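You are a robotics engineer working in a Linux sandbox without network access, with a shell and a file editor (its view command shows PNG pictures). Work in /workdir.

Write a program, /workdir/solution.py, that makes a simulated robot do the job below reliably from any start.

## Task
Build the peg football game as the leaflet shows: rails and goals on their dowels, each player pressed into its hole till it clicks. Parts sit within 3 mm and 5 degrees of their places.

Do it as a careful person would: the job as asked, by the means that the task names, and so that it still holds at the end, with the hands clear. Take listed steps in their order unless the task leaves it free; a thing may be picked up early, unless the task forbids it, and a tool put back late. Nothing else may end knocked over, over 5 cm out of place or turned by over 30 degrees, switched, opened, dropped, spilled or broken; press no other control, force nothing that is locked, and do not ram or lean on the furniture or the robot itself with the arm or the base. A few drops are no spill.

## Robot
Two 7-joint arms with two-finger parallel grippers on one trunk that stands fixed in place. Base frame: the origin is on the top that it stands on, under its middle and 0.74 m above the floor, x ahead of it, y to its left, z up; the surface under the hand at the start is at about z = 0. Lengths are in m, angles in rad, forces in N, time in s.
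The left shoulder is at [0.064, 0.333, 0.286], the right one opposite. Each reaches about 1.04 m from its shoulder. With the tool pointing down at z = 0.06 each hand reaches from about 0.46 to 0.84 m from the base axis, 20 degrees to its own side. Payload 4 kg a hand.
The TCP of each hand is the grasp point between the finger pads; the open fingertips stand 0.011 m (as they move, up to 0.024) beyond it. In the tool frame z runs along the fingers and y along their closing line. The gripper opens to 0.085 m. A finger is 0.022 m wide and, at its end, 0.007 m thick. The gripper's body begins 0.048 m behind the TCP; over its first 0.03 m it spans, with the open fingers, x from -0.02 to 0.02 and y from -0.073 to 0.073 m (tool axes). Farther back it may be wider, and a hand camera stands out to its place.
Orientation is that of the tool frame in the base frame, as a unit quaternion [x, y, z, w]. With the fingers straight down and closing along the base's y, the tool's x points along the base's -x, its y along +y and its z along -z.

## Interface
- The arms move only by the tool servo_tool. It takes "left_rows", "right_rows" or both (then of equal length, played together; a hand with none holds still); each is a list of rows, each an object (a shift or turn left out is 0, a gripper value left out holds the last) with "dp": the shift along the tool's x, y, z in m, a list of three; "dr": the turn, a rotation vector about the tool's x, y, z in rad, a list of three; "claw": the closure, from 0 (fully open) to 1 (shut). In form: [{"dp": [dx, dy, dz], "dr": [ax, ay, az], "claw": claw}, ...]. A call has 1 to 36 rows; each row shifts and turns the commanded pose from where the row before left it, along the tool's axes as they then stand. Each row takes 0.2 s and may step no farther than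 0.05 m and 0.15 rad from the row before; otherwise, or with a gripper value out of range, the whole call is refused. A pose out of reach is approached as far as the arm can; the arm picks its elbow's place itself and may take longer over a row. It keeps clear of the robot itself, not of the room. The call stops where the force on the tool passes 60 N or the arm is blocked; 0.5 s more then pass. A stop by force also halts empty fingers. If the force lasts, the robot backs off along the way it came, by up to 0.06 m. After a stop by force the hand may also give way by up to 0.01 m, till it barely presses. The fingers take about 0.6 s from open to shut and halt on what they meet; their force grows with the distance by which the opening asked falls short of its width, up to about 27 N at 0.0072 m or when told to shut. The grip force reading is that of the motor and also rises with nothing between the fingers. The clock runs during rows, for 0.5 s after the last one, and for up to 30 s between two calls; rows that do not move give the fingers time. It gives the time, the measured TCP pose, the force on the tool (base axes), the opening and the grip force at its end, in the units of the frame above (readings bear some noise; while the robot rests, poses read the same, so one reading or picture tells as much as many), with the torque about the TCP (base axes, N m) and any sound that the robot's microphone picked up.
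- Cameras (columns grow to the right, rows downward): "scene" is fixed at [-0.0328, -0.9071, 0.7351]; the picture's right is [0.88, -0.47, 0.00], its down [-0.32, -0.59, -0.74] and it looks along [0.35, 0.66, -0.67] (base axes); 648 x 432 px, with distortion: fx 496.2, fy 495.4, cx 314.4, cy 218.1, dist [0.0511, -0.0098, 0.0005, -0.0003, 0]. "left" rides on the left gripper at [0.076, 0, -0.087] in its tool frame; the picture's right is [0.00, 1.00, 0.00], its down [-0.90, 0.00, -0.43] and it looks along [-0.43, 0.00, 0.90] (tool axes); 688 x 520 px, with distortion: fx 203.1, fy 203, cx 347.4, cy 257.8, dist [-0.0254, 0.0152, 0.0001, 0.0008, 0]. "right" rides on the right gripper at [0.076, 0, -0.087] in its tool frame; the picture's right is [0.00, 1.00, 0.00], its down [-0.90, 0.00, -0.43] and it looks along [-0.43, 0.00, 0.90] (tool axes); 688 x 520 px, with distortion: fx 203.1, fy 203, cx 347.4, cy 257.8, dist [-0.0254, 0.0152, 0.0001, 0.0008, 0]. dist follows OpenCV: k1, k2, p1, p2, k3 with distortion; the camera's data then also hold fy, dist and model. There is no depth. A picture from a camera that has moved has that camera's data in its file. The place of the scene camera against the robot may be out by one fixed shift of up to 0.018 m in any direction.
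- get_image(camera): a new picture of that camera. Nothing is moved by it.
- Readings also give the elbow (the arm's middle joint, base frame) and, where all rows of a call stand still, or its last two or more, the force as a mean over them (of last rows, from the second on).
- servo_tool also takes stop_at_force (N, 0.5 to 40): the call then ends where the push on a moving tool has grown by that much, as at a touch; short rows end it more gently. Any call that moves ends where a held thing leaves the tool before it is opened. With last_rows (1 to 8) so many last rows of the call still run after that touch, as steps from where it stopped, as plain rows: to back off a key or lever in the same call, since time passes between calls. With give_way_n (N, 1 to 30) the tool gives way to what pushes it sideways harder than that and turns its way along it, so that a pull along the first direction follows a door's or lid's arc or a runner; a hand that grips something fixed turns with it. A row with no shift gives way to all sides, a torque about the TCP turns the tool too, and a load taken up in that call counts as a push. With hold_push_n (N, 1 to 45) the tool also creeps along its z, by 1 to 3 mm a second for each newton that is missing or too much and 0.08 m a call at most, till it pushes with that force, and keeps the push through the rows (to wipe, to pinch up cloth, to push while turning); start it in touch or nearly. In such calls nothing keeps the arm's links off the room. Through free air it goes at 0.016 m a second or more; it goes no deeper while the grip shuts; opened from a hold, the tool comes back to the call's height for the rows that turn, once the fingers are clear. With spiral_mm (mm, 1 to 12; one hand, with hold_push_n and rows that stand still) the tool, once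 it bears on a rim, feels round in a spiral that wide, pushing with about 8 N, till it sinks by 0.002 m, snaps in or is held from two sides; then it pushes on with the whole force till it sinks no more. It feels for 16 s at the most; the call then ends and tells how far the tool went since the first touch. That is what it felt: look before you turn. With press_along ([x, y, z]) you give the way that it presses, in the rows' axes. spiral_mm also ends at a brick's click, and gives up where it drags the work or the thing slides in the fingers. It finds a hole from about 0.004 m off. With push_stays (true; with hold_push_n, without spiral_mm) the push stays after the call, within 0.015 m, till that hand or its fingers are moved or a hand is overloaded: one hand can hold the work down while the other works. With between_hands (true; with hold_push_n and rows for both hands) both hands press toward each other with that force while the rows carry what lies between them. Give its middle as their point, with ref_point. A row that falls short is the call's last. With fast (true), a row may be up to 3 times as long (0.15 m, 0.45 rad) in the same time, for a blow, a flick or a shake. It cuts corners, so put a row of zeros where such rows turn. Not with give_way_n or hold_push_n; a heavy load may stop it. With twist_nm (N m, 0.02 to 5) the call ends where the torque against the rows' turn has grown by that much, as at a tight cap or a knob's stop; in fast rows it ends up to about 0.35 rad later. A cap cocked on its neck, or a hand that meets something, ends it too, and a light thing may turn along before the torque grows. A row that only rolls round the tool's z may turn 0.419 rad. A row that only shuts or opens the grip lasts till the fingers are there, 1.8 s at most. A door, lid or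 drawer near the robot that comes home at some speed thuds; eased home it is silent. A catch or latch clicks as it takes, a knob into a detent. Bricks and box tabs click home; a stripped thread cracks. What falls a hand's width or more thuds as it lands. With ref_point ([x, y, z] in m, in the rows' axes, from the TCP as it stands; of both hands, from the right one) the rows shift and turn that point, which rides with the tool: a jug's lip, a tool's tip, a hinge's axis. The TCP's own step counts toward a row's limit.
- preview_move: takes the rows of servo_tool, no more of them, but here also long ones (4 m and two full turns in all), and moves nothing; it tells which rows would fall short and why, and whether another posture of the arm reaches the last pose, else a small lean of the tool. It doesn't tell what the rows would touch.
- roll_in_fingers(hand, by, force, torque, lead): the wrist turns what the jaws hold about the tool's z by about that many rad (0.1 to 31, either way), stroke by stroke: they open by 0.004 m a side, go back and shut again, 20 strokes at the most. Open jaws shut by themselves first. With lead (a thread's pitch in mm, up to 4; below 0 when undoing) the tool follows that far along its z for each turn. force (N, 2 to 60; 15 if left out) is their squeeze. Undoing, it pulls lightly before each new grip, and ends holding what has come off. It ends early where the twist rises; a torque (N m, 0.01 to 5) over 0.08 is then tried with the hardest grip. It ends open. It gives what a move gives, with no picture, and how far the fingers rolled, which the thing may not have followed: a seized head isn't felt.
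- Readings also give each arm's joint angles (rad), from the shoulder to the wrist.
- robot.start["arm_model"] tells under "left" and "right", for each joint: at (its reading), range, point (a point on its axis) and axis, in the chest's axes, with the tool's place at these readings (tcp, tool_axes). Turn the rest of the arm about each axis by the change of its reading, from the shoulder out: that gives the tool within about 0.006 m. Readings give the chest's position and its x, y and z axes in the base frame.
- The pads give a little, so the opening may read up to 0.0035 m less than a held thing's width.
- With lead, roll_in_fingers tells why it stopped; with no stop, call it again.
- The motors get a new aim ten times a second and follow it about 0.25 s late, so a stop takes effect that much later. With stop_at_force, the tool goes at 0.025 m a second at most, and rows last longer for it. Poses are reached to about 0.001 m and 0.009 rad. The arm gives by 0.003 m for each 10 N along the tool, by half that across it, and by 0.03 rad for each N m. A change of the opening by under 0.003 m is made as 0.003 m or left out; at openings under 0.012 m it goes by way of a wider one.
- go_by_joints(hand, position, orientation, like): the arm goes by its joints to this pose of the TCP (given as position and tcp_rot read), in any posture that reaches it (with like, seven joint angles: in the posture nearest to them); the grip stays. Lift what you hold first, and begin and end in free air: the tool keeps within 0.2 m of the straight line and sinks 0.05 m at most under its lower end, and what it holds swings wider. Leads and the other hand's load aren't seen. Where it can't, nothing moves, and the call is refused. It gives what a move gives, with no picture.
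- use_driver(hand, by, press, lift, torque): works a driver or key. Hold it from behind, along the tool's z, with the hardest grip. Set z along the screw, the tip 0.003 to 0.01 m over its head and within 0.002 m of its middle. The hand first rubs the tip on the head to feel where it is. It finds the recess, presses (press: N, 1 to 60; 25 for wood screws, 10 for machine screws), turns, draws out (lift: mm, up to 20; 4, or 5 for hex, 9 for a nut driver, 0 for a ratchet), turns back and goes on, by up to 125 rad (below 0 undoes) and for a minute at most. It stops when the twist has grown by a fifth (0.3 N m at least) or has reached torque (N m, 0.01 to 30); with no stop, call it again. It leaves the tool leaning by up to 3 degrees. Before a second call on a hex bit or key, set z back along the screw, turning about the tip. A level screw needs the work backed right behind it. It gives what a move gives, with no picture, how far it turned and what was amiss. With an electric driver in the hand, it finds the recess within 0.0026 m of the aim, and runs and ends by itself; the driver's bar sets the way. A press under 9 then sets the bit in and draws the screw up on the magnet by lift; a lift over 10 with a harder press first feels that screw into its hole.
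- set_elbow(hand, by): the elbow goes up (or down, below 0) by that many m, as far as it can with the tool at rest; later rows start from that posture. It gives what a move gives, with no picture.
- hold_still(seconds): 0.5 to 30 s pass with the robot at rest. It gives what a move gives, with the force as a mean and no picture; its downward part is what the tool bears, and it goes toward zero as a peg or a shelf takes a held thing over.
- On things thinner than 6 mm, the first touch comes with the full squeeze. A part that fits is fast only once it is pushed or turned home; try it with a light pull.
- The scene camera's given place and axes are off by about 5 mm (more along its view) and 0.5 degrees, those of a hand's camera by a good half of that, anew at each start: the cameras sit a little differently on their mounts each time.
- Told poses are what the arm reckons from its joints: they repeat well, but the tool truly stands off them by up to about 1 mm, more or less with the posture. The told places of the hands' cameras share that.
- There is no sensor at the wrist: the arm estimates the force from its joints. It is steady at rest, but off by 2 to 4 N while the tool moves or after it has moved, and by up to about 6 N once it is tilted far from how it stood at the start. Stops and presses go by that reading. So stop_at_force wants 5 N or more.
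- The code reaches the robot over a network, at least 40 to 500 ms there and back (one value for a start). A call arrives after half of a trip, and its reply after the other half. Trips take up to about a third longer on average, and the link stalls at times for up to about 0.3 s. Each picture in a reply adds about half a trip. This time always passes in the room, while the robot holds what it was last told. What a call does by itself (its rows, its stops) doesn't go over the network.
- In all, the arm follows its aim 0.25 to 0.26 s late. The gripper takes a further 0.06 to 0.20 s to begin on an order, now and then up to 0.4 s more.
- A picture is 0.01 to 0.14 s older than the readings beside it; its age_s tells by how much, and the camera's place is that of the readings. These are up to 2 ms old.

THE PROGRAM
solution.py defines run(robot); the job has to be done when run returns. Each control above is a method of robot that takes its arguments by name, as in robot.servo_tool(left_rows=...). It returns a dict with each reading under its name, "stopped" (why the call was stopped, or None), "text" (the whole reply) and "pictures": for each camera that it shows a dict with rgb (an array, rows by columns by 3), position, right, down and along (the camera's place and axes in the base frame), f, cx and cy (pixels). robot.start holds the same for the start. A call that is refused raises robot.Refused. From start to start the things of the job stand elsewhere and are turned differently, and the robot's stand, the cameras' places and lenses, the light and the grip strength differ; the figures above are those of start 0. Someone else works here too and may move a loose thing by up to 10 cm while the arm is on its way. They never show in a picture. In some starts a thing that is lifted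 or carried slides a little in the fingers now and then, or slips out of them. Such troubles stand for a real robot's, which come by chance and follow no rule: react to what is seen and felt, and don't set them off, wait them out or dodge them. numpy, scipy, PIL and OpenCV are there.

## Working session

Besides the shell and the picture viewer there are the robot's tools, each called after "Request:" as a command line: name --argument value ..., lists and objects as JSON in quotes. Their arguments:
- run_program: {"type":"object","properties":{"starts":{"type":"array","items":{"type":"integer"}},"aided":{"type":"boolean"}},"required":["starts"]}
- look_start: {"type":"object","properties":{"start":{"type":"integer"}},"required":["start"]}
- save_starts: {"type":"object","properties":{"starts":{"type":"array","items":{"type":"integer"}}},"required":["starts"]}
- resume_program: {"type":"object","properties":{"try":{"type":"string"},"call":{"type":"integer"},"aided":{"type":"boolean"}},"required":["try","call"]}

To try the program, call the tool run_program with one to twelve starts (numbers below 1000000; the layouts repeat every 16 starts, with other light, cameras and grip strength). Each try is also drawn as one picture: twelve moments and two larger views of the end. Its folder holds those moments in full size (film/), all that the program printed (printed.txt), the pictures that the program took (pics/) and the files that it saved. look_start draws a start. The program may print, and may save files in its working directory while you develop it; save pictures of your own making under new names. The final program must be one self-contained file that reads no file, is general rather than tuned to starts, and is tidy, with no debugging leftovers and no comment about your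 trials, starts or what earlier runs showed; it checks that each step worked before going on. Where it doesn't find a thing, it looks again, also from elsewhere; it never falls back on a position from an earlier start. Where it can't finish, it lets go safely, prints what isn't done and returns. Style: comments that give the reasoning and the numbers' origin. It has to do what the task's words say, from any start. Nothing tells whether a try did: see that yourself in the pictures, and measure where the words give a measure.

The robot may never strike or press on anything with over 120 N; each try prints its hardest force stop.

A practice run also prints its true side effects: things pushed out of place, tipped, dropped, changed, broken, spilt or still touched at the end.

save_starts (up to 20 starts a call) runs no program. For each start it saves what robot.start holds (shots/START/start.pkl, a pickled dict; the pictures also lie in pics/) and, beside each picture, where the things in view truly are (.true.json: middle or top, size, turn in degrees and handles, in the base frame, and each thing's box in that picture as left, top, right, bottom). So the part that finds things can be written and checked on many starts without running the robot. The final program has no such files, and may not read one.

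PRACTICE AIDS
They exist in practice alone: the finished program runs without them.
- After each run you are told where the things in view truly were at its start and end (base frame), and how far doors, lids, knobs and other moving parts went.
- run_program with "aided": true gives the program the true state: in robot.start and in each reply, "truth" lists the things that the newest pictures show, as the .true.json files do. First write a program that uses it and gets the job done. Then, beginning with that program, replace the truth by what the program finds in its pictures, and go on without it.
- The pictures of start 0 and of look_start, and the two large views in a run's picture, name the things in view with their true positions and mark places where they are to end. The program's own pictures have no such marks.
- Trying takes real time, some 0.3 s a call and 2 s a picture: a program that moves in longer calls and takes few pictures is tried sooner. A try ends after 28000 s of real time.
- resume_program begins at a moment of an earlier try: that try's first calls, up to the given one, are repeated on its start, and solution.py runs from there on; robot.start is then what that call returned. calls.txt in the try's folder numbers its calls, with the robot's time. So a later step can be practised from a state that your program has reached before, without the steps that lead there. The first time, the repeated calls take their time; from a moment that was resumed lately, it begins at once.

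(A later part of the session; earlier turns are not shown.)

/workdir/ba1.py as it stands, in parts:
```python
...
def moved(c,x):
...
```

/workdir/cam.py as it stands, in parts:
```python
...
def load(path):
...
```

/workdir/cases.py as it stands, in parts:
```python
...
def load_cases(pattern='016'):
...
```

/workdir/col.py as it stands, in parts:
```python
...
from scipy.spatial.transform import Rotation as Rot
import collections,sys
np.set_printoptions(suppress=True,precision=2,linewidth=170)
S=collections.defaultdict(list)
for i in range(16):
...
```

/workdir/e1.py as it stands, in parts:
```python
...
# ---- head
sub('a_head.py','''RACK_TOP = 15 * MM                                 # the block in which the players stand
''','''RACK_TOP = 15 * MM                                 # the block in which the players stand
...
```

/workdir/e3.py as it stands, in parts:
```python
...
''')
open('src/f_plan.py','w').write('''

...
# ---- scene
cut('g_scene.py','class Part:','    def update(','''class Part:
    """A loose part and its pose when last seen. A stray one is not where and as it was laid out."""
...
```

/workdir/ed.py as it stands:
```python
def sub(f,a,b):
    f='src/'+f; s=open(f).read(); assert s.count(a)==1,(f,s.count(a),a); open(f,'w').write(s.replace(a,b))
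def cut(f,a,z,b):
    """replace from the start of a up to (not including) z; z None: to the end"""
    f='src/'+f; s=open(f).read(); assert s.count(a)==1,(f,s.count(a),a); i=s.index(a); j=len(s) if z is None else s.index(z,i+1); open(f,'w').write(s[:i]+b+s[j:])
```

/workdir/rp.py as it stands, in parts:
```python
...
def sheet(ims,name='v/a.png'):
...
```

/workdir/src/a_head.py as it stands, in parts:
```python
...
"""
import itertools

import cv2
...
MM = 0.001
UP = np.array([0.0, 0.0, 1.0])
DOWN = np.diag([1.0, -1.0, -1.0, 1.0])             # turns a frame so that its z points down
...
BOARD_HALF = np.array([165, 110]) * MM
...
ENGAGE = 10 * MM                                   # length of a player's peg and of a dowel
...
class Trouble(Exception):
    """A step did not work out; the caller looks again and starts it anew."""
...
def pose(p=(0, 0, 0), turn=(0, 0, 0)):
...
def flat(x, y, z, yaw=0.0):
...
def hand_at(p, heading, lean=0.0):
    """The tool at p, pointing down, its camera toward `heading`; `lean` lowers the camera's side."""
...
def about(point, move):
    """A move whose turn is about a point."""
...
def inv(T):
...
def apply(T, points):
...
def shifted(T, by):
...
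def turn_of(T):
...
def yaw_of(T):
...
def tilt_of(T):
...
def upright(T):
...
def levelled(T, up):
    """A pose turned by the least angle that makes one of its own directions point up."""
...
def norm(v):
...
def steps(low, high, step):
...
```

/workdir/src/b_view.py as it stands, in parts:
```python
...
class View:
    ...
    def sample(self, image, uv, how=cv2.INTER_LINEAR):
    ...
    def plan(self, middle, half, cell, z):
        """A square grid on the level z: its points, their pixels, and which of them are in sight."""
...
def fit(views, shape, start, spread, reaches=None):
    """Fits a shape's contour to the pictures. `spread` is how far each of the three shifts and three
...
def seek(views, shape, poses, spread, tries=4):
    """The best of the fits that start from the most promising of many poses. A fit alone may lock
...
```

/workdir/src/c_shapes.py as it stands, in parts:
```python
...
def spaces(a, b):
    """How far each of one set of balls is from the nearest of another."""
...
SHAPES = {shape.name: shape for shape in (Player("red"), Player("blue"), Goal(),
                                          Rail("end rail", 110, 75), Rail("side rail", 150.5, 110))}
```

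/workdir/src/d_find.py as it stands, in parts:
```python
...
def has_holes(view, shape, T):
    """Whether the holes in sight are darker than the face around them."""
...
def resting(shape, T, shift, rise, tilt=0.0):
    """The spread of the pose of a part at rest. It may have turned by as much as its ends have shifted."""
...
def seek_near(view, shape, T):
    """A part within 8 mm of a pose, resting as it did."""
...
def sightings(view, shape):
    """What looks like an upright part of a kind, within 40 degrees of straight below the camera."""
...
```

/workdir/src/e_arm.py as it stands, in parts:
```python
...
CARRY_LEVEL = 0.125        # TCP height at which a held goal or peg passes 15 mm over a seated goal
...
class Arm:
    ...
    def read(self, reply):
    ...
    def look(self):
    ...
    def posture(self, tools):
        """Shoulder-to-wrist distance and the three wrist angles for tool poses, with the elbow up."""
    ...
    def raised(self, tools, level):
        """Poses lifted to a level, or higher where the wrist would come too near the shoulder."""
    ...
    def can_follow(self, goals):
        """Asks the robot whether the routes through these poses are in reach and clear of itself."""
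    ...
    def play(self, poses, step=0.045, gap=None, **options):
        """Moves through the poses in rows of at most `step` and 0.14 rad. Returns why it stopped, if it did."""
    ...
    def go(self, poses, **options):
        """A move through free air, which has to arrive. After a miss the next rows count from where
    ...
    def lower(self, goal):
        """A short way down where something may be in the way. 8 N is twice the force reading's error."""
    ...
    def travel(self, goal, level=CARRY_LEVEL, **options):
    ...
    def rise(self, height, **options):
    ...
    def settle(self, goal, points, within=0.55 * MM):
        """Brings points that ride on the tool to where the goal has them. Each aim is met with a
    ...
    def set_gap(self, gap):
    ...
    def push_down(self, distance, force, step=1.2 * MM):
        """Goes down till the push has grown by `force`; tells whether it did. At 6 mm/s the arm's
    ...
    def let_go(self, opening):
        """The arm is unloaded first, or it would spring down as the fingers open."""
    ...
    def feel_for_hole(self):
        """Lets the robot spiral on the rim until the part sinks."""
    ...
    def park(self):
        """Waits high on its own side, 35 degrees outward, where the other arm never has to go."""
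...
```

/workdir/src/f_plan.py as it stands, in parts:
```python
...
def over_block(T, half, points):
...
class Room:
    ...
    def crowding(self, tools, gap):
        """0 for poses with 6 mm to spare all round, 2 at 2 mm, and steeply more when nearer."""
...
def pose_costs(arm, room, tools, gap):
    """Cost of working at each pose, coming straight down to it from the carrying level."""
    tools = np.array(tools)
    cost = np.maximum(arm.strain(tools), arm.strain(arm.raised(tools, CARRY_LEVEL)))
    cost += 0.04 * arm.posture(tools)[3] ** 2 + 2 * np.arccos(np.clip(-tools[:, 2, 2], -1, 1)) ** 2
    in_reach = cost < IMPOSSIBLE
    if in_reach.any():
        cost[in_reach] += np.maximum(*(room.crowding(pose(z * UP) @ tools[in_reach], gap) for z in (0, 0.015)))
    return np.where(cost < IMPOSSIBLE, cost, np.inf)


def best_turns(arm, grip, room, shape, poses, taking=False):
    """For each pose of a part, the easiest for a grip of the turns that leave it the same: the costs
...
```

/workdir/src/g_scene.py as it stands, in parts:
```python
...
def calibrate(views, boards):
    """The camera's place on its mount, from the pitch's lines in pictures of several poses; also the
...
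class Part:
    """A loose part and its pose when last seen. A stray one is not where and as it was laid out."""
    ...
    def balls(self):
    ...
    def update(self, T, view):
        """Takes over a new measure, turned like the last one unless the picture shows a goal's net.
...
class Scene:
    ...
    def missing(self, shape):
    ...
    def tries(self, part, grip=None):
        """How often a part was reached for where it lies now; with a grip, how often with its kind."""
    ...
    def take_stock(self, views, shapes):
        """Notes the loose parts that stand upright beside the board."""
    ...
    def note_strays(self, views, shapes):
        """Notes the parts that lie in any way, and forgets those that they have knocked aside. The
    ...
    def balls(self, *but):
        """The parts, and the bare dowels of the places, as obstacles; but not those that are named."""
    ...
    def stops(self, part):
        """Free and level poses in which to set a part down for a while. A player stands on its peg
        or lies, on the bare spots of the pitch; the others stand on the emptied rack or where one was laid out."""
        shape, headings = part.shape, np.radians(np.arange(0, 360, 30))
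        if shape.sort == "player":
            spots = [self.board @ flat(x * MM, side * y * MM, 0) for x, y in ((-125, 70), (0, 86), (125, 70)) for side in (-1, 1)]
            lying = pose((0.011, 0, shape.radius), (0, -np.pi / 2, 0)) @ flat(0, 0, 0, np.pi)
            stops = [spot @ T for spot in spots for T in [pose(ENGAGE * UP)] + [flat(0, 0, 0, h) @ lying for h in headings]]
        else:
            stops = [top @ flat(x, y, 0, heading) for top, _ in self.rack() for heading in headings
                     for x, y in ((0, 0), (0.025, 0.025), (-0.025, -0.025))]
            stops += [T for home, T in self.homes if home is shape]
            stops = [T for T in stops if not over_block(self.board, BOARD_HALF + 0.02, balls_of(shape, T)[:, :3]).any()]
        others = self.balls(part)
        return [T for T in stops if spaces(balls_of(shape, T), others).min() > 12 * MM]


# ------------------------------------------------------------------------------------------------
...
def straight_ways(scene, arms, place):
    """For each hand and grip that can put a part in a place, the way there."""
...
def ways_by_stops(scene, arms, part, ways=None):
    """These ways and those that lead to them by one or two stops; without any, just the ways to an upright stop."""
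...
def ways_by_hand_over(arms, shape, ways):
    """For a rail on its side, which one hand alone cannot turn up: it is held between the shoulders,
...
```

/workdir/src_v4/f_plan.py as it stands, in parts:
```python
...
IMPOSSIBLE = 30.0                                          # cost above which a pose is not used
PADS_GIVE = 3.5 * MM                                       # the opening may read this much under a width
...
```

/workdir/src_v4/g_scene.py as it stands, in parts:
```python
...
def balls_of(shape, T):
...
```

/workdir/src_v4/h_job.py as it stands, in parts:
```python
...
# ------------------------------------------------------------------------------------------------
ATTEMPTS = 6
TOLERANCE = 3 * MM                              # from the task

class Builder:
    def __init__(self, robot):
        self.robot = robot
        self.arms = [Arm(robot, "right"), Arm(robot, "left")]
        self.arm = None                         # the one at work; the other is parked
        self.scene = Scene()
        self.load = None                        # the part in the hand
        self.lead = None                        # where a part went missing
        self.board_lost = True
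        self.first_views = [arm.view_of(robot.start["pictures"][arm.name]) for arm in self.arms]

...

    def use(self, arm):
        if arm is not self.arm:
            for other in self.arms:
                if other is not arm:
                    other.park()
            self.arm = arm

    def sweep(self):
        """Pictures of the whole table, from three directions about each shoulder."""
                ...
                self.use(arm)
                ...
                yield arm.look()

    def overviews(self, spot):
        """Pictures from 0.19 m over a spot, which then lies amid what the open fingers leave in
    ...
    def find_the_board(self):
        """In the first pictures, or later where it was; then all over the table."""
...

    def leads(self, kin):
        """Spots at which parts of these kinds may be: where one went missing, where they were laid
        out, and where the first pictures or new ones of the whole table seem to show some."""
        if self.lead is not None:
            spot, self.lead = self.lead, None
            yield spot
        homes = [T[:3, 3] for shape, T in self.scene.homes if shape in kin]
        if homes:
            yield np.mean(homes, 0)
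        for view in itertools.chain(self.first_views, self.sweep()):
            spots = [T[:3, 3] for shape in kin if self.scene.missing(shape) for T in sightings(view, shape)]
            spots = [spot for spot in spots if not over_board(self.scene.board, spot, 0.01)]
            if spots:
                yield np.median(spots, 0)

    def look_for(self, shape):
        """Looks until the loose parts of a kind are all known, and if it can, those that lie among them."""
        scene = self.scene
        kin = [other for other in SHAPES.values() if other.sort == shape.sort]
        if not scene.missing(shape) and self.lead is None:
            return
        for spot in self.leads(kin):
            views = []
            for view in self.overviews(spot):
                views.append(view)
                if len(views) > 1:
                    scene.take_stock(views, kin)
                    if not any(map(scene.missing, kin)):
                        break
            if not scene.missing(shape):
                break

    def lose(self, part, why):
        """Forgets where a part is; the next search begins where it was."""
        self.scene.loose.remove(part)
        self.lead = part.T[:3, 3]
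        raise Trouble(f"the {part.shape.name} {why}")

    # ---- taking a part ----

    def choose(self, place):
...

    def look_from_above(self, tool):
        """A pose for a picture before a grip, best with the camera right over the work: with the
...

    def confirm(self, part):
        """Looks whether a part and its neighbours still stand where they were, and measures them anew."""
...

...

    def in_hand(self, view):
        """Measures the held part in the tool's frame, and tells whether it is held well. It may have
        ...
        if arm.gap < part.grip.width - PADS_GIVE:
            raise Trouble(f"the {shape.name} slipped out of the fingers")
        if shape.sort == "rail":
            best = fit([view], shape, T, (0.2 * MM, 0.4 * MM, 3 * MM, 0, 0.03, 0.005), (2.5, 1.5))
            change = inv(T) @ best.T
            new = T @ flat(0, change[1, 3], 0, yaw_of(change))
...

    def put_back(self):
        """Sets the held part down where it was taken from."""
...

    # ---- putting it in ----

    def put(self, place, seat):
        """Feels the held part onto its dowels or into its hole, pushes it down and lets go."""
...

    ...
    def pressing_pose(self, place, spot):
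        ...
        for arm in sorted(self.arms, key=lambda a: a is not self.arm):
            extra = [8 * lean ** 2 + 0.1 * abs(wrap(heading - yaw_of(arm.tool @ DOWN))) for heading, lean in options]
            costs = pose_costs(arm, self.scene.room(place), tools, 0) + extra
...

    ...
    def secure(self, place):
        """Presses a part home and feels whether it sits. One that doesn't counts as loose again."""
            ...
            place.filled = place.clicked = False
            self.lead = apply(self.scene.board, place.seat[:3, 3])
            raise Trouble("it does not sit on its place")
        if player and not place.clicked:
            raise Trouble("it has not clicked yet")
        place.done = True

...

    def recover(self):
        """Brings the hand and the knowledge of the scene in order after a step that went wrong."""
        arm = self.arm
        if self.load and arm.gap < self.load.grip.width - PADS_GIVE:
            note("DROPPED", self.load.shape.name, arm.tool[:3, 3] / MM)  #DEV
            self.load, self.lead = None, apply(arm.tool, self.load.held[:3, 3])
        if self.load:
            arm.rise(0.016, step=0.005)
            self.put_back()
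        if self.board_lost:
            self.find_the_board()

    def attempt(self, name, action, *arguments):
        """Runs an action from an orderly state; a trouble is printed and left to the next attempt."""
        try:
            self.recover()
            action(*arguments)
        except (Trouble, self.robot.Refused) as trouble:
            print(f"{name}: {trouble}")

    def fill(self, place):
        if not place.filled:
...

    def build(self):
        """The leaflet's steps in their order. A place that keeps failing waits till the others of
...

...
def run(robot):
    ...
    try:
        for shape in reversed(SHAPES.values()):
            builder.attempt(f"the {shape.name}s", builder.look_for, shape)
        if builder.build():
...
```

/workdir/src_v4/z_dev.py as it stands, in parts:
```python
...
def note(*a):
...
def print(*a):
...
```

```bash
cd /workdir && cat > e4.py <<'E'
from ed import *
f='h_job.py'
sub('g_scene.py','''        return [T for T in stops if spaces(balls_of(shape, T), others).min() > 12 * MM]
''','''        return [T for T in stops if spaces(balls_of(shape, T), others).min() > 12 * MM
                and not (upright(part.T) and norm(T[:2, 3] - part.T[:2, 3]) < 0.02)]
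''')
sub('a_head.py','import itertools\n','import collections\nimport itertools\n')
sub(f,'ATTEMPTS = 6\n','ATTEMPTS = 10                                   # a fallen part may take three grips, and each may miss\n')
sub(f,'''        self.lead = None                        # where a part went missing
''','''        self.losses = []                        # shapes and spots of the parts that went missing
        self.sought = None                      # the shape of one that has not been looked for yet
        self.dropped = False
        self.vain = collections.Counter()       # searches of the whole table that found nothing
''')
cut(f,'    def use(self, arm):','    def sweep(','''    def use(self, arm):
        for other in self.arms:
            if other is not arm:
                other.park()
        self.arm = arm

''')
cut(f,'    def leads(self, kin):','    def look_from_above(','''    def leads(self, kin):
        """Spots at which parts of these kinds may be: where one went missing, where they were laid
        out, where pictures of the whole table seem to show some, and at last a grid all around."""
        scene = self.scene
        lost = [spot for shape, spot in self.losses[::-1] if shape in kin][:2]
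        homes = [T[:3, 3] for shape, T in scene.homes if shape in kin]
        yield from lost
        if homes:
            yield np.mean(homes, 0)
        for view in () if lost else itertools.chain(self.first_views, self.sweep()):
            spots = [T[:3, 3] for shape in kin if scene.missing(shape) for T in sightings(view, shape)]
            spots = [spot for spot in spots if not over_block(scene.board, BOARD_HALF + 0.01, spot)]
            if spots:
                yield np.median(spots, 0)
        middle = (lost + homes + [scene.board[:3, 3]])[0]
        grid = [np.array([x, y, 0]) for x in (0.1, 0.3, 0.5) for y in steps(-0.7, 0.7, 0.2) if np.hypot(x, y) > 0.2]
        yield from sorted(grid, key=lambda spot: norm(spot - middle))[:10]

    def look_at(self, spot, kin):
        """Notes the parts of these kinds around a spot. Returns spots that want a closer look."""
        scene, views = self.scene, []
        for view in self.overviews(spot):
            views.append(view)
            # A lying player can pass for a standing one, so after a fall the lying are sought first.
            if len(views) > 1 and not self.dropped:
                scene.take_stock(views, kin)
                if not any(map(scene.missing, kin)):
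                    return []
        if len(views) < 2:
            return []
        hints = scene.note_strays(views, kin) if self.losses else []
        if any(map(scene.missing, kin)):
            scene.take_stock(views, kin)
        return [hint for hint in hints if norm((hint - spot)[:2]) > 0.06]

    def look_for(self, shape):
        """Looks until the loose parts of a kind are all known, and if it can, those that lie among them."""
        kin = [other for other in SHAPES.values() if other.sort == shape.sort]
        if self.vain[shape] >= 2 or not self.scene.missing(shape):
            return
        for spot in self.leads(kin):
            for hint in self.look_at(spot, kin)[:1]:
                if self.scene.missing(shape):
                    self.look_at(hint, kin)
            if not self.scene.missing(shape):
                return
        self.vain[shape] += 1

    def miss(self, shape, spot):
        self.losses.append((shape, spot))
        self.sought = shape

    def lose(self, part, why):
        """Forgets where a part is; the next search begins where it was."""
        self.scene.loose.remove(part)
        self.miss(part.shape, part.middle)
        raise Trouble(f"the {part.shape.name} {why}")

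    # ---- taking a part ----

    def options(self, parts, ways):
        """The best hands and grips that take one of these parts and have a way on. What has been
        tried before on a part as it lies comes last."""
        scene, options = self.scene, []
        for part in parts:
            room = scene.room(part)
            for (arm, grip), way in ways.items():
                if way.cost < np.inf:
                    (cost,), (T,) = best_turns(arm, grip, room, part.shape, [part.T], taking=True)
                    cost += way.cost + grip.cost + 0.7 * (arm is not self.arm)
                    options.append((cost + scene.tries(part) + 2 * scene.tries(part, grip), arm, grip, part, T, way))
        return sorted((option for option in options if option[0] < 2 * IMPOSSIBLE), key=lambda option: option[0])[:20]

    def plans(self, place):
        """Carries that help to fill a place: a stray part first, as it may lie in the way; then one
        that was laid out; and if none of them can be gripped, a neighbour that bars it is moved."""
        scene = self.scene
        parts, straight = scene.parts(place.shape), straight_ways(scene, self.arms, place)
        for part in [part for part in parts if part.stray]:
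            ways = ways_by_stops(scene, self.arms, part, straight)
            if part.shape.sort == "rail":
                ways.update(ways_by_hand_over(self.arms, part.shape, ways))
            yield from self.options([part], ways)
        yield from self.options([part for part in parts if not part.stray], straight)
        for other in list(scene.loose):
            if any(other is not part and spaces(other.balls, part.balls).min() < 0.04 for part in parts):
                yield from self.options([other], ways_by_stops(scene, self.arms, other))

    def choose(self, place):
        """The first plan that the robot can follow: the part, with its grip and turned as it is to be taken, and its way."""
        for cost, arm, grip, part, T, way in self.plans(place):
            self.use(arm)
            if arm.can_follow([T @ grip.tool, way.T @ grip.tool]):
                note("plan", place.name, arm.name, round(cost, 2), T[:3, 3] / MM, "grip", grip.kind, grip.opening, "tilts", np.degrees([tilt_of(X @ grip.tool @ DOWN) for X in (T, way.T)]).round(), "headings", np.degrees([yaw_of(X @ grip.tool @ DOWN) for X in (T, way.T)]).round(), "to", "place" if way.place else ("hand" if way.taker else "stop", way.T[:3, 3] / MM, round(np.degrees(tilt_of(way.T)))))  #DEV
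                self.scene.tried.append((part.middle, grip.kind))
                part.T, part.grip = T, grip
                return part, way
        raise Trouble("no grip reaches both the part and its place" if self.scene.parts(place.shape)
                      else "no such part is to be seen")

''')
cut(f,'    def confirm(self, part):','    def in_hand(','''    def bears_out(self, view, part, best):
        """A rail that was pushed along itself still fits with its long edges, but not with its holes.
        Those of a fallen one may be out of sight, or lit from below."""
        return best.share > 0.6 and (part.shape.sort != "rail" or part.stray or has_holes(view, part.shape, best.T))

    def confirm(self, part):
        """Looks whether a part and its neighbours still stand where they were, and measures them anew."""
        view, before = self.arm.look(), part.T
        best = seek_near(view, part.shape, part.T)
        note("confirm", (best.T[:3, 3] - part.T[:3, 3]) / MM, round(best.share, 2), best.count)  #DEV
        if not self.bears_out(view, part, best):
            self.lose(part, "is not where it was")
        part.update(best.T, view)
        if part.T[:3, 0] @ before[:3, 0] < 0:
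            raise Trouble("the goal faces the other way")
        tool = part.T @ part.grip.tool
        for other in list(self.scene.loose):
            if other is not part and norm(other.balls[:, :2] - tool[:2, 3]).min() < 0.06:
                best = seek_near(view, other.shape, other.T)
                note("neighbour", other.shape.name, round(best.share, 2), best.count) if best.share < 0.6 else None  #DEV
                if best.share > 0.7:
                    other.update(best.T, view)
                elif best.share < 0.35 and best.count > 30 and self.scene.tries(part) == 1:
                    self.lose(other, "next to it is not where it was")
        if self.scene.room(part).crowding(tool[None], part.grip.opening)[0] > IMPOSSIBLE:
            raise Trouble(f"the {part.shape.name} has too little room for this grip")
        return view

    def take(self, part):
        """Grips a part and lifts it. Someone may move it at any time, so it is looked at from above,
        just over its top and between the fingers."""
        arm, shape, grip = self.arm, part.shape, part.grip

        def hover():
            return part.T @ pose((shape.height + 6 * MM) * grip.up) @ grip.tool

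        def refit(views, T, shift, rise, tilt=0.0):
            return fit(views, shape, T, resting(shape, T, shift * MM, rise * MM, tilt), (2.5, 1.5))

        arm.travel(self.look_from_above(part.T @ grip.tool), gap=grip.opening)
        views = [self.confirm(part)]
        arm.travel(hover(), level=0)
        views.append(self.confirm(part))
        if grip.seats and not part.faced:
            arm.travel(arm.raised(hand_at(part.T[:3, 3] + 0.086 * UP, yaw_of(hover() @ DOWN)), 0), level=0)
            self.confirm(part)
            arm.travel(hover(), level=0)
        # Two directions tell its height, and how a fallen one leans; if by under 2 mm, it lies level.
        part.T = refit(views, part.T, 2, 2, 0.05 * part.stray).T
        note("refit", part.T[:3, 3] / MM, np.degrees(np.arccos(min(1, part.T[2, :3] @ grip.up))).round(1)) if part.stray else None  #DEV
        if norm((part.T[:3, :3] @ grip.up)[:2]) * shape.lever < 2 * MM:
            part.T = refit(views, levelled(part.T, grip.up), 1, 1).T
        arm.settle(hover(), np.zeros((1, 3)), 1.2 * MM)
        short = 0.0
        if arm.play([part.T @ grip.tool], step=0.005, stop_at_force=8):
            # Beside a fallen part, the fingertips may touch the ground just before they are there.
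            short = max(arm.tool[2, 3] - (part.T @ grip.tool)[2, 3], 0) + 1.5 * MM
            note("short", short / MM)  #DEV
            if short > 4 * MM * part.stray:
                self.scene.tried.append((part.middle, grip.kind))
                self.lose(part, "cannot be reached: the fingers met something")
            arm.rise(1.5 * MM)
        view = arm.look()
        both = refit([views[0], view], part.T, 2, 1)
        close = fit([view], shape, both.T, resting(shape, both.T, MM, 0), (1.5,))
        note("both", (both.T[:3, 3] - part.T[:3, 3]) / MM, round(both.share, 2), round(close.share, 2), close.count, both.T[:3, 3] / MM, (close.T[:3, 3] - both.T[:3, 3]) / MM)  #DEV
        if not self.bears_out(view, part, close):
            self.lose(part, "moved")
        part.T = close.T
        if not short:
            arm.settle(part.T @ grip.tool, np.zeros((1, 3)), 1.0 * MM)
        if not self.shut_on(arm, part, grip, part.T):
            self.lose(part, "is not between the fingers")
        self.scene.loose.remove(part)
        self.load = part
        arm.rise(0.016, step=0.005)
        if shape.sort == "rail":
            # A drooping rail would sweep over the board, so its hold is checked before it is carried.
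            high = arm.raised(arm.aim, CARRY_LEVEL)
            arm.go([high, arm.raised(self.level(high), 0)])
            if not self.in_hand(arm.look()) and self.scene.tries(part) < 4:
                raise Trouble("the rail has sagged in the fingers")

    def shut_on(self, arm, part, grip, T):
        """Shuts the fingers on a part at the pose T, and tells whether they hold it; if not, they open again."""
        arm.set_gap(0)
        note("gripped", arm.gap / MM, arm.force, (inv(arm.tool) @ T)[:3, 3] / MM)  #DEV
        if abs(arm.gap - grip.width) > PADS_GIVE:
            arm.set_gap(grip.opening)
            return False
        # The closing fingers have centred the part and squared it to their pads.
        planned = inv(grip.tool)
        part.grip, part.held = grip, shifted(planned, (inv(arm.tool) @ T - planned)[:3, 3] * (1, 0, 1))
        return True

    def level(self, tool):
        """The tool's pose turned so that the held part hangs level."""
        return levelled(tool, self.load.held[:3, :3] @ self.load.grip.up)

''')
sub(f,'''            raise Trouble(f"the {shape.name} slipped out of the fingers")
''','''            raise Trouble(f"the {shape.name} slipped out of the fingers")
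        if not part.grip.seats:
            return True
''')
cut(f,'    def put_back(self):','    # ---- putting it in ----','''    def set_down(self, T):
        """Sets the held part down in a pose, by feel."""
        arm, part = self.arm, self.load
        arm.travel(arm.raised(T @ inv(part.held), CARRY_LEVEL))
        self.in_hand(arm.look())
        tool = T @ inv(part.held)
        if not arm.play([shifted(tool, 0.014 * UP), shifted(tool, 3 * MM * UP)], step=0.004, stop_at_force=6):
            arm.push_down(8 * MM, 5)
        note("set down", (arm.tool[:3, 3] - tool[:3, 3]) / MM, arm.force)  #DEV
        if part.shape.sort == "player" and not part.stray and arm.tool[2, 3] > tool[2, 3] + ENGAGE / 2:
            arm.feel_for_hole()
        arm.let_go(part.grip.opening)
        self.load, part.T = None, T
        self.scene.loose.append(part)
        arm.go([shifted(arm.aim, part.shape.height * UP)], step=0.01)

    def hand_over(self, way):
        """Passes the held rail to the other hand, and returns that hand's way."""
        giver, part = self.arm, self.load
        taker, grip, turn, onward = way.taker
        meeting, given = way.T @ inv(part.held), part.grip
        giver.travel(self.level(meeting), level=meeting[2, 3])
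        giver.go([meeting])
        T = giver.tool @ part.held @ turn
        far, near = (T @ pose(distance * UP) @ grip.tool for distance in (0.12, 0.035))
        taker.travel(far, level=far[2, 3], gap=40 * MM)
        try:
            taker.go([near])
            # It may have slid and turned between the giver's pads.
            pads = apply(inv(T) @ giver.tool, (0, 0, 0.012))
            poses = [T @ about(pads, flat(0, y, 0, yaw)) for y in steps(-10, 10, 1) * MM for yaw in steps(-0.15, 0.15, 0.015)]
            best = seek([taker.look()], part.shape, poses, (2 * MM, MM, MM, 0.01, 0.01, 0.01))
            note("offered", (inv(T) @ best.T)[:3, 3] / MM, np.degrees(turn_of(inv(T) @ best.T)), round(best.share, 2), best.count)  #DEV
            if best.share < 0.55:
                raise Trouble("the rail is not where it was offered")
            taker.go([best.T @ pose(0.025 * UP) @ grip.tool])
            taker.lower(best.T @ grip.tool)
            if not self.shut_on(taker, part, grip, best.T):
                raise Trouble("the other hand did not get hold of the rail")
        except Trouble:
            taker.play([far])
            raise
        self.arm = taker
        stops = self.scene.stops(part) or [levelled(part.T, UP)]
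        costs, turned = best_turns(taker, grip, self.scene.room(), part.shape, stops)
        part.T = turned[costs.argmin()]             # where it goes if it has to be put back
        giver.let_go(40 * MM)
        giver.go([shifted(giver.aim, 0.1 * way.T[:3, :3] @ given.up)], step=0.02)
        giver.park()
        taker.go([self.level(taker.aim)])
        return onward

''')
sub(f,'''            extra = [8 * lean ** 2 +''','''            extra = [6 * lean ** 2 +''')
sub(f,'''            self.lead = apply(self.scene.board, place.seat[:3, 3])
            raise Trouble("it does not sit on its place")
        if player and not place.clicked:
''','''            self.miss(place.shape, apply(self.scene.board, place.seat[:3, 3]))
            raise Trouble("it does not sit on its place")
        # One that stands right down under the full push has clicked unheard, amid some other sound.
        place.clicked |= max(heights) < MM and self.arm.force[2] > 0 * MM
        if player and not place.clicked:
''')
sub(f,'''        place.clicked |= max(heights) < MM and self.arm.force[2] > 0 * MM
''','''        place.clicked |= max(heights) < MM
''')
cut(f,'    def recover(self):','    def attempt(','''    def recover(self):
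        """Brings the hands and the knowledge of the scene in order after a step that went wrong."""
        arm, part = self.arm, self.load
        if part and arm.gap < part.grip.width - PADS_GIVE:
            note("DROPPED", part.shape.name, arm.tool[:3, 3] / MM)  #DEV
            self.load, self.dropped = None, True
            self.miss(part.shape, apply(arm.tool, part.held[:3, 3]))
            arm.go([arm.raised(arm.aim, CARRY_LEVEL)])
        elif part:
            self.use(arm)
            arm.rise(0.016, step=0.005)
            self.set_down(part.T)
        if self.board_lost:
            self.find_the_board()
        if self.sought:
            shape, self.sought = self.sought, None
            self.look_for(shape)

''')
cut(f,'    def fill(self, place):','    def build(','''    def carry(self, place):
        """Brings a part to a place, or one stop nearer to it."""
        if not self.scene.parts(place.shape):
            self.look_for(place.shape)
        part, way = self.choose(place)
        arm, board = self.arm, self.scene.board
        for hand in [way.taker[0]] * 1 + [arm] if way.taker else [arm]:
            self.calibrate(hand)
        self.take(part)
        if way.taker:
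            way = self.hand_over(way)
        if way.place:
            self.put(place, inv(board) @ way.T)
        else:
            part.stray = True
            self.set_down(way.T)

    def fill(self, place):
        # A player that slipped as it went in may already stick in its hole.
        for part in self.scene.parts(place.shape):
            off = apply(inv(self.scene.board @ place.seat), part.T[:3, 3])
            if place.shape.sort == "player" and upright(part.T) and norm(off[:2]) < TOLERANCE and off[2] < 0.7 * ENGAGE:
                self.scene.loose.remove(part)
                place.filled = True
        if not place.filled:
            self.carry(place)
        if place.filled and not place.done:
            self.secure(place)

''')
sub(f,'''        for hand in [way.taker[0]] * 1 + [arm] if way.taker else [arm]:
            self.calibrate(hand)
''','''        if way.taker:
            self.calibrate(way.taker[0])
        self.calibrate(arm)
''')
sub(f,'''    try:
        for shape in reversed(SHAPES.values()):''','''    hook(builder)  #DEV
    try:
        for shape in reversed(SHAPES.values()):''')
open('src/z_dev.py','a').write('''

def hook(b):
    pass
''')
E
python3 e4.py && python3 build.py && cat t_plan.py | head -40
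```

```text
2024 lines
import pickle,sys,time
exec(open('solution.py').read())
from truth import things
NM={'short end rail':'end rail','long side rail':'side rail'}
class R:
    def preview_move(s,**k): return {'text':'ok'}
out=[]
def note(*a):
    if a[0]=='plan': out.append((a[2][0],float(a[3]),int(a[8]),round(a[6][0]),round(a[7]*1000)))
for i in map(int,sys.argv[1:]):
    R.start=pickle.load(open(f'shots/{i}/start.pkl','rb')); b=Builder(R()); TT=things(i); sc=b.scene
    b.use=lambda arm:setattr(b,'arm',arm)
    t0=time.time(); b.start(); print('=====',i,[sc.missing(s) for s in SHAPES.values()],round(time.time()-t0,1))
    for t in TT:
        k=NM.get(t['name'],t['name'])
        if 'board' not in k and not any(norm(p.T[:2,3]-t['centre'][:2])<0.02 for p in sc.loose):
            T=flat(*t['centre'][:2],0.015 if 'player' in k else 0.004,np.radians(t['yaw'])); sc.loose.append(Part(SHAPES[k],T)); sc.homes.append((SHAPES[k],T))
    pl=[p.T[:2,3] for p in sc.loose if p.shape.sort=='player']; lo=np.array([t['centre'][:2] for t in TT if 'player' in t['name']]).min(0)
    for x in range(3):
        for y in range(4):
            q=lo+(0.055*x,0.052*y)
            if sc.missing(SHAPES['blue player'])>0 and all(norm(q-p)>0.02 for p in pl): sc.loose.append(Part(SHAPES['blue player'],flat(*q,0.015)))
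    t0=time.time(); out.clear()
    for p in sc.places:
        try:
            part,seat=b.choose(p); sc.loose.remove(part)
        except Trouble as e: print(e)
        p.filled=True
    print(round(time.time()-t0,1),round(sc.room().farthest,3),max(o[1] for o in out[:-6]),out[-6:])
```

```bash
cd /workdir && cat > t13.py <<'E'
exec(open('cases.py').read().split("if __name__")[0])
import time,os
cv2.setNumThreads(1)
C=load_cases(); kind=sys.argv[1]; only=list(map(int,sys.argv[2:]))
os.makedirs('cache',exist_ok=True)
class Rb:
    def preview_move(s,**k): return {'text':'ok'}
N=[]
note=lambda *a:N.append(a)
for k,c in enumerate(C):
    if kind in c['name'] and (not only or k in only):
        shape=SHAPES[c['name']]; sc=c['scene']; R=c['R']
        for m in re.findall(r'found (\w+(?: \w+)?) \[(.*?)\] (-?\d+)',open(R.d+'/notes.txt').read()):
            s=SHAPES[m[0]]
            if sum(h is s for h,_ in sc.homes)<sum(p.shape is s for p in sc.places): sc.homes.append((s,flat(*np.array(m[1].split(),float)*MM,np.radians(int(m[2])))))
        f=f'cache/{k}.pkl'
        if not os.path.exists(f):
            V=[R.view(p) for p in c['ps']]; sc.missing=lambda s:1; n=len(sc.loose); old=list(sc.loose); sc.note_strays(V,[shape])
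            pickle.dump(([p.T for p in sc.loose if p.stray],[i for i,p in enumerate(old) if p not in sc.loose]),open(f,'wb')); sc.loose=old
        TT,gone=pickle.load(open(f,'rb')); sc.loose=[p for i,p in enumerate(sc.loose) if i not in gone]
        if not TT: print(k,'not found'); continue
        part=Part(shape,TT[0]); part.stray=True; sc.loose=[p for p in sc.loose if p.shape is not shape or True]+[part]
        Rb.start=R.L[0][2]; b=Builder.__new__(Builder); b.robot=Rb(); b.arms=[Arm(b.robot,'right'),Arm(b.robot,'left')]; b.arm=b.arms[0]; b.scene=sc
        place=[p for p in sc.places if p.shape is shape and not p.filled][-1 if shape.sort=='player' else 0]
        s=f"{k} {c['name']} {(part.middle/MM).round()} tilt {np.degrees(tilt_of(part.T)):.0f} gone {len(gone)}:"; t0=time.time()
        for _ in range(4):
            o=next(b.plans(place),None)
            if o is None or o[3] is not part: s+=' NO PLAN'+('' if o is None else ' (other '+('place' if o[5].place else 'blocker')+')'); break
            cost,arm,grip,_,T,way=o; b.arm=arm
            s+=f" [{cost:.1f} {arm.name[0]} {grip.kind[0]} w{grip.width/MM:.0f}/{grip.opening/MM:.0f} tilt {np.degrees(tilt_of(T@grip.tool@DOWN)):.0f}>{np.degrees(tilt_of(way.T@grip.tool@DOWN)):.0f} "+('place' if way.place else f'hand {way.taker[1].kind[0]} '+('place' if way.taker[3].place else 'stop') if way.taker else 'up' if upright(way.T) else 'lying')+']'
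            if way.place or way.taker: break
            part.T=way.T
        print(s,f'{time.time()-t0:.0f}s',flush=True)
E
export OMP_NUM_THREADS=1 OPENBLAS_NUM_THREADS=1; (python3 t13.py red > /tmp/p.txt 2>&1 & timeout 560 python3 t13.py goal > /tmp/g.txt 2>&1; wait); cat /tmp/p.txt /tmp/g.txt
```

```text
0 red player [ 359. -494.   12.] tilt 90 gone 0: NO PLAN (other place) 3s
6 red player [ 320. -158.   49.] tilt 0 gone 0: [0.0 r (0, 0, 13) w15/30 tilt 0>0 place] 3s
14 red player [ 307. -381.    8.] tilt 90 gone 0: [10.4 l (0, 0, 4) w15/28 tilt 20>70 up] [0.0 l (0, 0, 13) w15/30 tilt 0>0 place] 5s
22 red player [ 268. -496.   42.] tilt 1 gone 0: [0.0 r (0, 0, 13) w15/30 tilt 1>0 place] 3s
29 red player [ 306. -384.    8.] tilt 90 gone 0: NO PLAN (other place) 3s
37 red player [ 335. -244.   49.] tilt 1 gone 0: [0.3 r (0, 0, 13) w15/30 tilt 15>15 place] 3s
45 red player [ 270. -442.   23.] tilt 90 gone 0: [13.9 r (0, 0, 10) w15/28 tilt 0>0 lying] [7.4 l (0, 0, 10) w15/28 tilt 45>45 up] [0.2 l (0, 0, 13) w15/30 tilt 10>10 place] 8s
53 red player [ 295. -294.   30.] tilt 90 gone 0: [11.6 r (0, 0, 33) w11/19 tilt 20>70 up] [0.0 r (0, 0, 13) w15/30 tilt 0>0 place] 5s
60 red player [ 280. -483.   23.] tilt 90 gone 0: [12.8 r (0, 0, 11.5) w43/52 tilt 0>0 lying] [6.8 r (0, 0, 10) w15/28 tilt 45>45 up] [0.3 r (0, 0, 13) w15/30 tilt 15>15 place] 8s
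67 red player [172. -44.  30.] tilt 90 gone 1: [6.7 r (0, 0, 10) w15/28 tilt 45>45 up] [0.0 r (0, 0, 13) w15/30 tilt 0>0 place] 5s
75 red player [265. -67.   8.] tilt 90 gone 0: [8.0 r (0, 0, 10) w15/21 tilt 35>55 up] [0.0 r (0, 0, 13) w15/30 tilt 0>0 place] 5s
83 red player [ 286. -511.   23.] tilt 91 gone 0: [10.6 r (0, 0, 4) w15/21 tilt 21>70 up] [0.3 r (0, 0, 13) w15/30 tilt 15>15 place] 5s
3 goal [ 437. -511.   24.] tilt 0 gone 0: [0.5 r (0, 0, 30) w64/80 tilt 10>10 place] 0s
9 goal [ 405. -474.   24.] tilt 0 gone 0: [0.4 r (0, 0, 30) w64/80 tilt 15>15 place] 0s
17 goal [ 347. -196.   45.] tilt 36 gone 0: [0.8 r (0, 0, 30) w64/80 tilt 26>10 place] 0s
18 goal [ 346. -412.   25.] tilt 95 gone 0: [12.9 l (0, 0, 26) w64/80 tilt 32>63 up] [1.0 r (0, 0, 30) w64/80 tilt 8>8 place] 1s
25 goal [ 407. -462.   24.] tilt 0 gone 0: [0.6 r (0, 0, 30) w64/80 tilt 10>10 place] 0s
32 goal [337. -16.  20.] tilt 179 gone 0: NO PLAN (other place) 0s
33 goal [ 435. -509.   25.] tilt 0 gone 0: [0.4 r (0, 0, 30) w64/80 tilt 10>10 place] 0s
40 goal [ 351. -402.   20.] tilt 70 gone 0: [13.6 r (0, 0, 26) w64/80 tilt 8>63 up] [0.6 r (0, 0, 30) w64/80 tilt 22>22 place] 1s
48 goal [321. -66.  43.] tilt 1 gone 0: [0.4 r (0, 0, 30) w64/80 tilt 1>0 place] 0s
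49 goal [ 432. -507.   24.] tilt 1 gone 0: [1.1 r (0, 0, 30) w64/80 tilt 8>8 place] 0s
56 goal [ 365. -443.   29.] tilt 6 gone 0: [2.3 r (0, 0, 30) w64/80 tilt 24>22 place] 0s
62 goal [ 385. -449.   28.] tilt 6 gone 0: [0.6 r (0, 0, 30) w64/80 tilt 22>22 place] 0s
70 goal [ 436. -211.   25.] tilt 0 gone 0: [1.1 r (0, 0, 30) w64/80 tilt 8>8 place] 0s
78 goal [476.  79.  14.] tilt 98 gone 0: [22.5 r (0, 0, 26) w64/80 tilt 43>55 up] [0.4 r (0, 0, 30) w64/80 tilt 15>15 place] 1s
79 goal [ 435. -211.   25.] tilt 0 gone 0: [1.7 r (0, 0, 30) w64/80 tilt 8>8 place] 0s
85 goal [ 400. -469.   25.] tilt 0 gone 0: [1.0 r (0, 0, 30) w64/80 tilt 22>22 place] 0s
```

```bash
cd /workdir && python3 - <<'E'
from ed import *
sub('f_plan.py','''    cost += 0.04 * arm.posture(tools)[3] ** 2 + 2 * np.arccos(np.clip(-tools[:, 2, 2], -1, 1)) ** 2
''','''    tilt = np.arccos(np.clip(-tools[:, 2, 2], -1, 1))
    cost += 0.04 * arm.posture(tools)[3] ** 2 + 2 * tilt ** 2 + 2 * tilt ** 8
''')
E
export OMP_NUM_THREADS=1 OPENBLAS_NUM_THREADS=1; (timeout 560 python3 t13.py blue > /tmp/p.txt 2>&1 & timeout 560 python3 t13.py "end rail" > /tmp/g.txt 2>&1; wait); cat /tmp/p.txt /tmp/g.txt
```

```text
1 blue player [ 294. -242.   30.] tilt 90 gone 0: [8.1 r (0, 0, 10) w15/28 tilt 45>45 up] [0.0 r (0, 0, 13) w15/30 tilt 0>0 place] 4s
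2 blue player [ 276. -392.    8.] tilt 90 gone 0: NO PLAN 2s
7 blue player [ 327. -483.   23.] tilt 90 gone 0: [11.4 r (0, 0, 10) w15/28 tilt 0>0 lying] [7.5 r (0, 0, 10) w15/28 tilt 45>45 up] [0.1 r (0, 0, 13) w15/30 tilt 8>8 place] 6s
8 blue player [ 262. -175.   49.] tilt 1 gone 0: [0.1 r (0, 0, 13) w15/30 tilt 8>8 place] 2s
15 blue player [ 342. -252.   30.] tilt 90 gone 0: [13.4 r (0, 0, 11.5) w43/52 tilt 0>0 lying] [7.4 r (0, 0, 10) w15/28 tilt 45>45 up] [0.1 r (0, 0, 13) w15/30 tilt 8>8 place] 6s
16 blue player [ 312. -386.    9.] tilt 90 gone 0: [11.7 r (0, 0, 10) w15/21 tilt 45>45 up] [0.1 r (0, 0, 13) w15/30 tilt 8>8 place] 4s
23 blue player [ 306. -296.   49.] tilt 1 gone 0: [0.1 r (0, 0, 13) w15/30 tilt 8>8 place] 2s
24 blue player [ 228. -197.   49.] tilt 0 gone 0: [0.1 r (0, 0, 13) w15/30 tilt 8>8 place] 2s
30 blue player [ 294. -382.    8.] tilt 90 gone 0: NO PLAN (other place) 2s
31 blue player [ 260. -484.   35.] tilt 0 gone 0: [0.1 r (0, 0, 13) w15/30 tilt 8>8 place] 2s
38 blue player [ 317. -417.   35.] tilt 1 gone 2: [0.0 r (0, 0, 13) w15/30 tilt 1>0 place] 2s
39 blue player [ 290. -432.   23.] tilt 90 gone 0: [7.3 r (0, 0, 10) w15/28 tilt 45>45 up] [0.0 r (0, 0, 13) w15/30 tilt 0>0 place] 4s
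46 blue player [ 300. -455.   23.] tilt 90 gone 0: [11.5 r (0, 0, 10) w15/28 tilt 0>0 lying] [7.4 r (0, 0, 10) w15/28 tilt 45>45 up] [0.1 r (0, 0, 13) w15/30 tilt 8>8 place] 6s
47 blue player [ 296. -456.   23.] tilt 90 gone 0: [8.4 r (0, 0, 10) w15/28 tilt 35>55 up] [0.1 r (0, 0, 13) w15/30 tilt 8>8 place] 4s
54 blue player [ 314. -432.   35.] tilt 1 gone 1: [0.0 r (0, 0, 13) w15/30 tilt 1>0 place] 2s
55 blue player [ 336. -231.   49.] tilt 1 gone 0: [0.0 r (0, 0, 13) w15/30 tilt 1>0 place] 2s
61 blue player [ 319. -223.   29.] tilt 90 gone 0: [13.3 r (0, 0, 11.5) w43/52 tilt 0>0 lying] [7.3 r (0, 0, 10) w15/28 tilt 45>45 up] [0.0 r (0, 0, 13) w15/30 tilt 0>0 place] 6s
68 blue player [ 260. -133.   36.] tilt 1 gone 0: [0.0 r (0, 0, 13) w15/30 tilt 1>0 place] 2s
69 blue player [ 243. -175.   23.] tilt 90 gone 0: [8.4 r (0, 0, 10) w15/28 tilt 35>55 up] [0.0 r (0, 0, 13) w15/30 tilt 0>0 place] 4s
76 blue player [189. -88.   8.] tilt 90 gone 0: [9.3 l (0, 0, 4) w15/28 tilt 45>45 up] [0.0 l (0, 0, 13) w15/30 tilt 0>0 place] 4s
77 blue player [191. -87.   8.] tilt 90 gone 0: [9.3 l (0, 0, 4) w15/28 tilt 45>45 up] [0.0 l (0, 0, 13) w15/30 tilt 0>0 place] 4s
84 blue player [ 291. -196.   30.] tilt 90 gone 0: [11.5 r (0, 0, 10) w15/28 tilt 45>45 up] [0.6 r (0, 0, 13) w15/30 tilt 22>22 place] 4s
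4 end rail [311. -21.  11.] tilt 0 gone 0: NO PLAN 2s
10 end rail [328. -17.  11.] tilt 0 gone 0: NO PLAN (other place) 2s
11 end rail [ 310. -201.   30.] tilt 89 gone 0: [5.3 r (0, 0, 10) w20/34 tilt 1>45 hand (62, 0, 13) place] 2s
19 end rail [308.  67.  14.] tilt 0 gone 0: [0.1 r (0, 0, 13) w14/28 tilt 0>0 place] 2s
26 end rail [280.  -7.  34.] tilt 3 gone 0: [0.0 r (0, 0, 13) w14/28 tilt 3>0 place] 2s
34 end rail [329.  23.  15.] tilt 1 gone 0: [0.1 r (0, 0, 13) w14/28 tilt 1>0 place] 2s
41 end rail [338.  34.  12.] tilt 89 gone 0: [7.5 r (0, 0, 10) w20/34 tilt 1>45 hand (70, 0, 13) place] 2s
42 end rail [ 138. -171.   32.] tilt 1 gone 0: [3.2 r (70, 0, 13) w14/28 tilt 8>8 place] 2s
50 end rail [312.  21.  14.] tilt 1 gone 0: [0.1 r (0, 0, 13) w14/28 tilt 1>0 place] 2s
57 end rail [330.  86.  15.] tilt 1 gone 0: [0.3 r (0, 0, 13) w14/28 tilt 15>15 place] 2s
63 end rail [413.   9.  19.] tilt 89 gone 0: [7.7 r (60, 0, 10) w20/34 tilt 1>45 hand (62, 0, 13) place] 2s
64 end rail [ 136. -140.   37.] tilt 53 gone 0: [8.9 l (0, 0, 10) w20/34 tilt 37>45 hand (62, 0, 13) place] 2s
71 end rail [298. 373.  14.] tilt 1 gone 0: [3.5 r (62, 0, 13) w14/28 tilt 22>22 place] 2s
72 end rail [297. 372.  15.] tilt 0 gone 0: [3.7 l (-70, 0, 13) w14/28 tilt 22>22 place] 2s
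80 not found
86 end rail [310. -13.   8.] tilt 86 gone 0: NO PLAN (other place) 2s
87 end rail [ 307. -364.   32.] tilt 89 gone 0: [5.4 r (0, 0, 10) w20/34 tilt 15>48 hand (62, 0, 13) place] 2s
```

```bash
cd /workdir && cat > t14.py <<'E'
exec(open('cases.py').read().split("if __name__")[0])
C=load_cases(); ims=[]
for k in map(int,sys.argv[1:]):
    c=C[k]; shape=SHAPES[c['name']]; T=pickle.load(open(f'cache/{k}.pkl','rb'))[0][0]; V=[c['R'].view(p) for p in c['ps']]
    mid=apply(T,(0,0,0.011))
    v=min(V,key=lambda v:norm((v.eye-mid)[:2]))
    half=0.046 if shape.sort=='player' else 0.16
    pts,uv,seen=v.plan(mid,half,half/230,0.015)
    im=v.sample(v.rgb,uv,cv2.INTER_CUBIC)[::-1,:,::-1].clip(0,255).astype(np.uint8).copy()[:461,:461]
    P=lambda p:(int(230+(p[0]-mid[0])/half*230),int(230-(p[1]-mid[1])/half*230))
    B=apply(c['scene'].board,np.array([(1,1,0),(1,-1,0),(-1,-1,0),(-1,1,0)])*(0.165,0.11,0))
    for a,b in zip(B,np.roll(B,1,0)): cv2.line(im,P(a),P(b),(255,0,255),1)
    for b in c['scene'].balls(): cv2.circle(im,P(b),int(b[3]/half*230),(255,255,0),1)
    cv2.putText(im,str(k),(4,16),0,0.6,(0,255,255),2)
    ims.append(im)
sheet(ims)
E
python3 t14.py 0 2 29 30 4 10 86 14 16
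```

```text
(no output)
```

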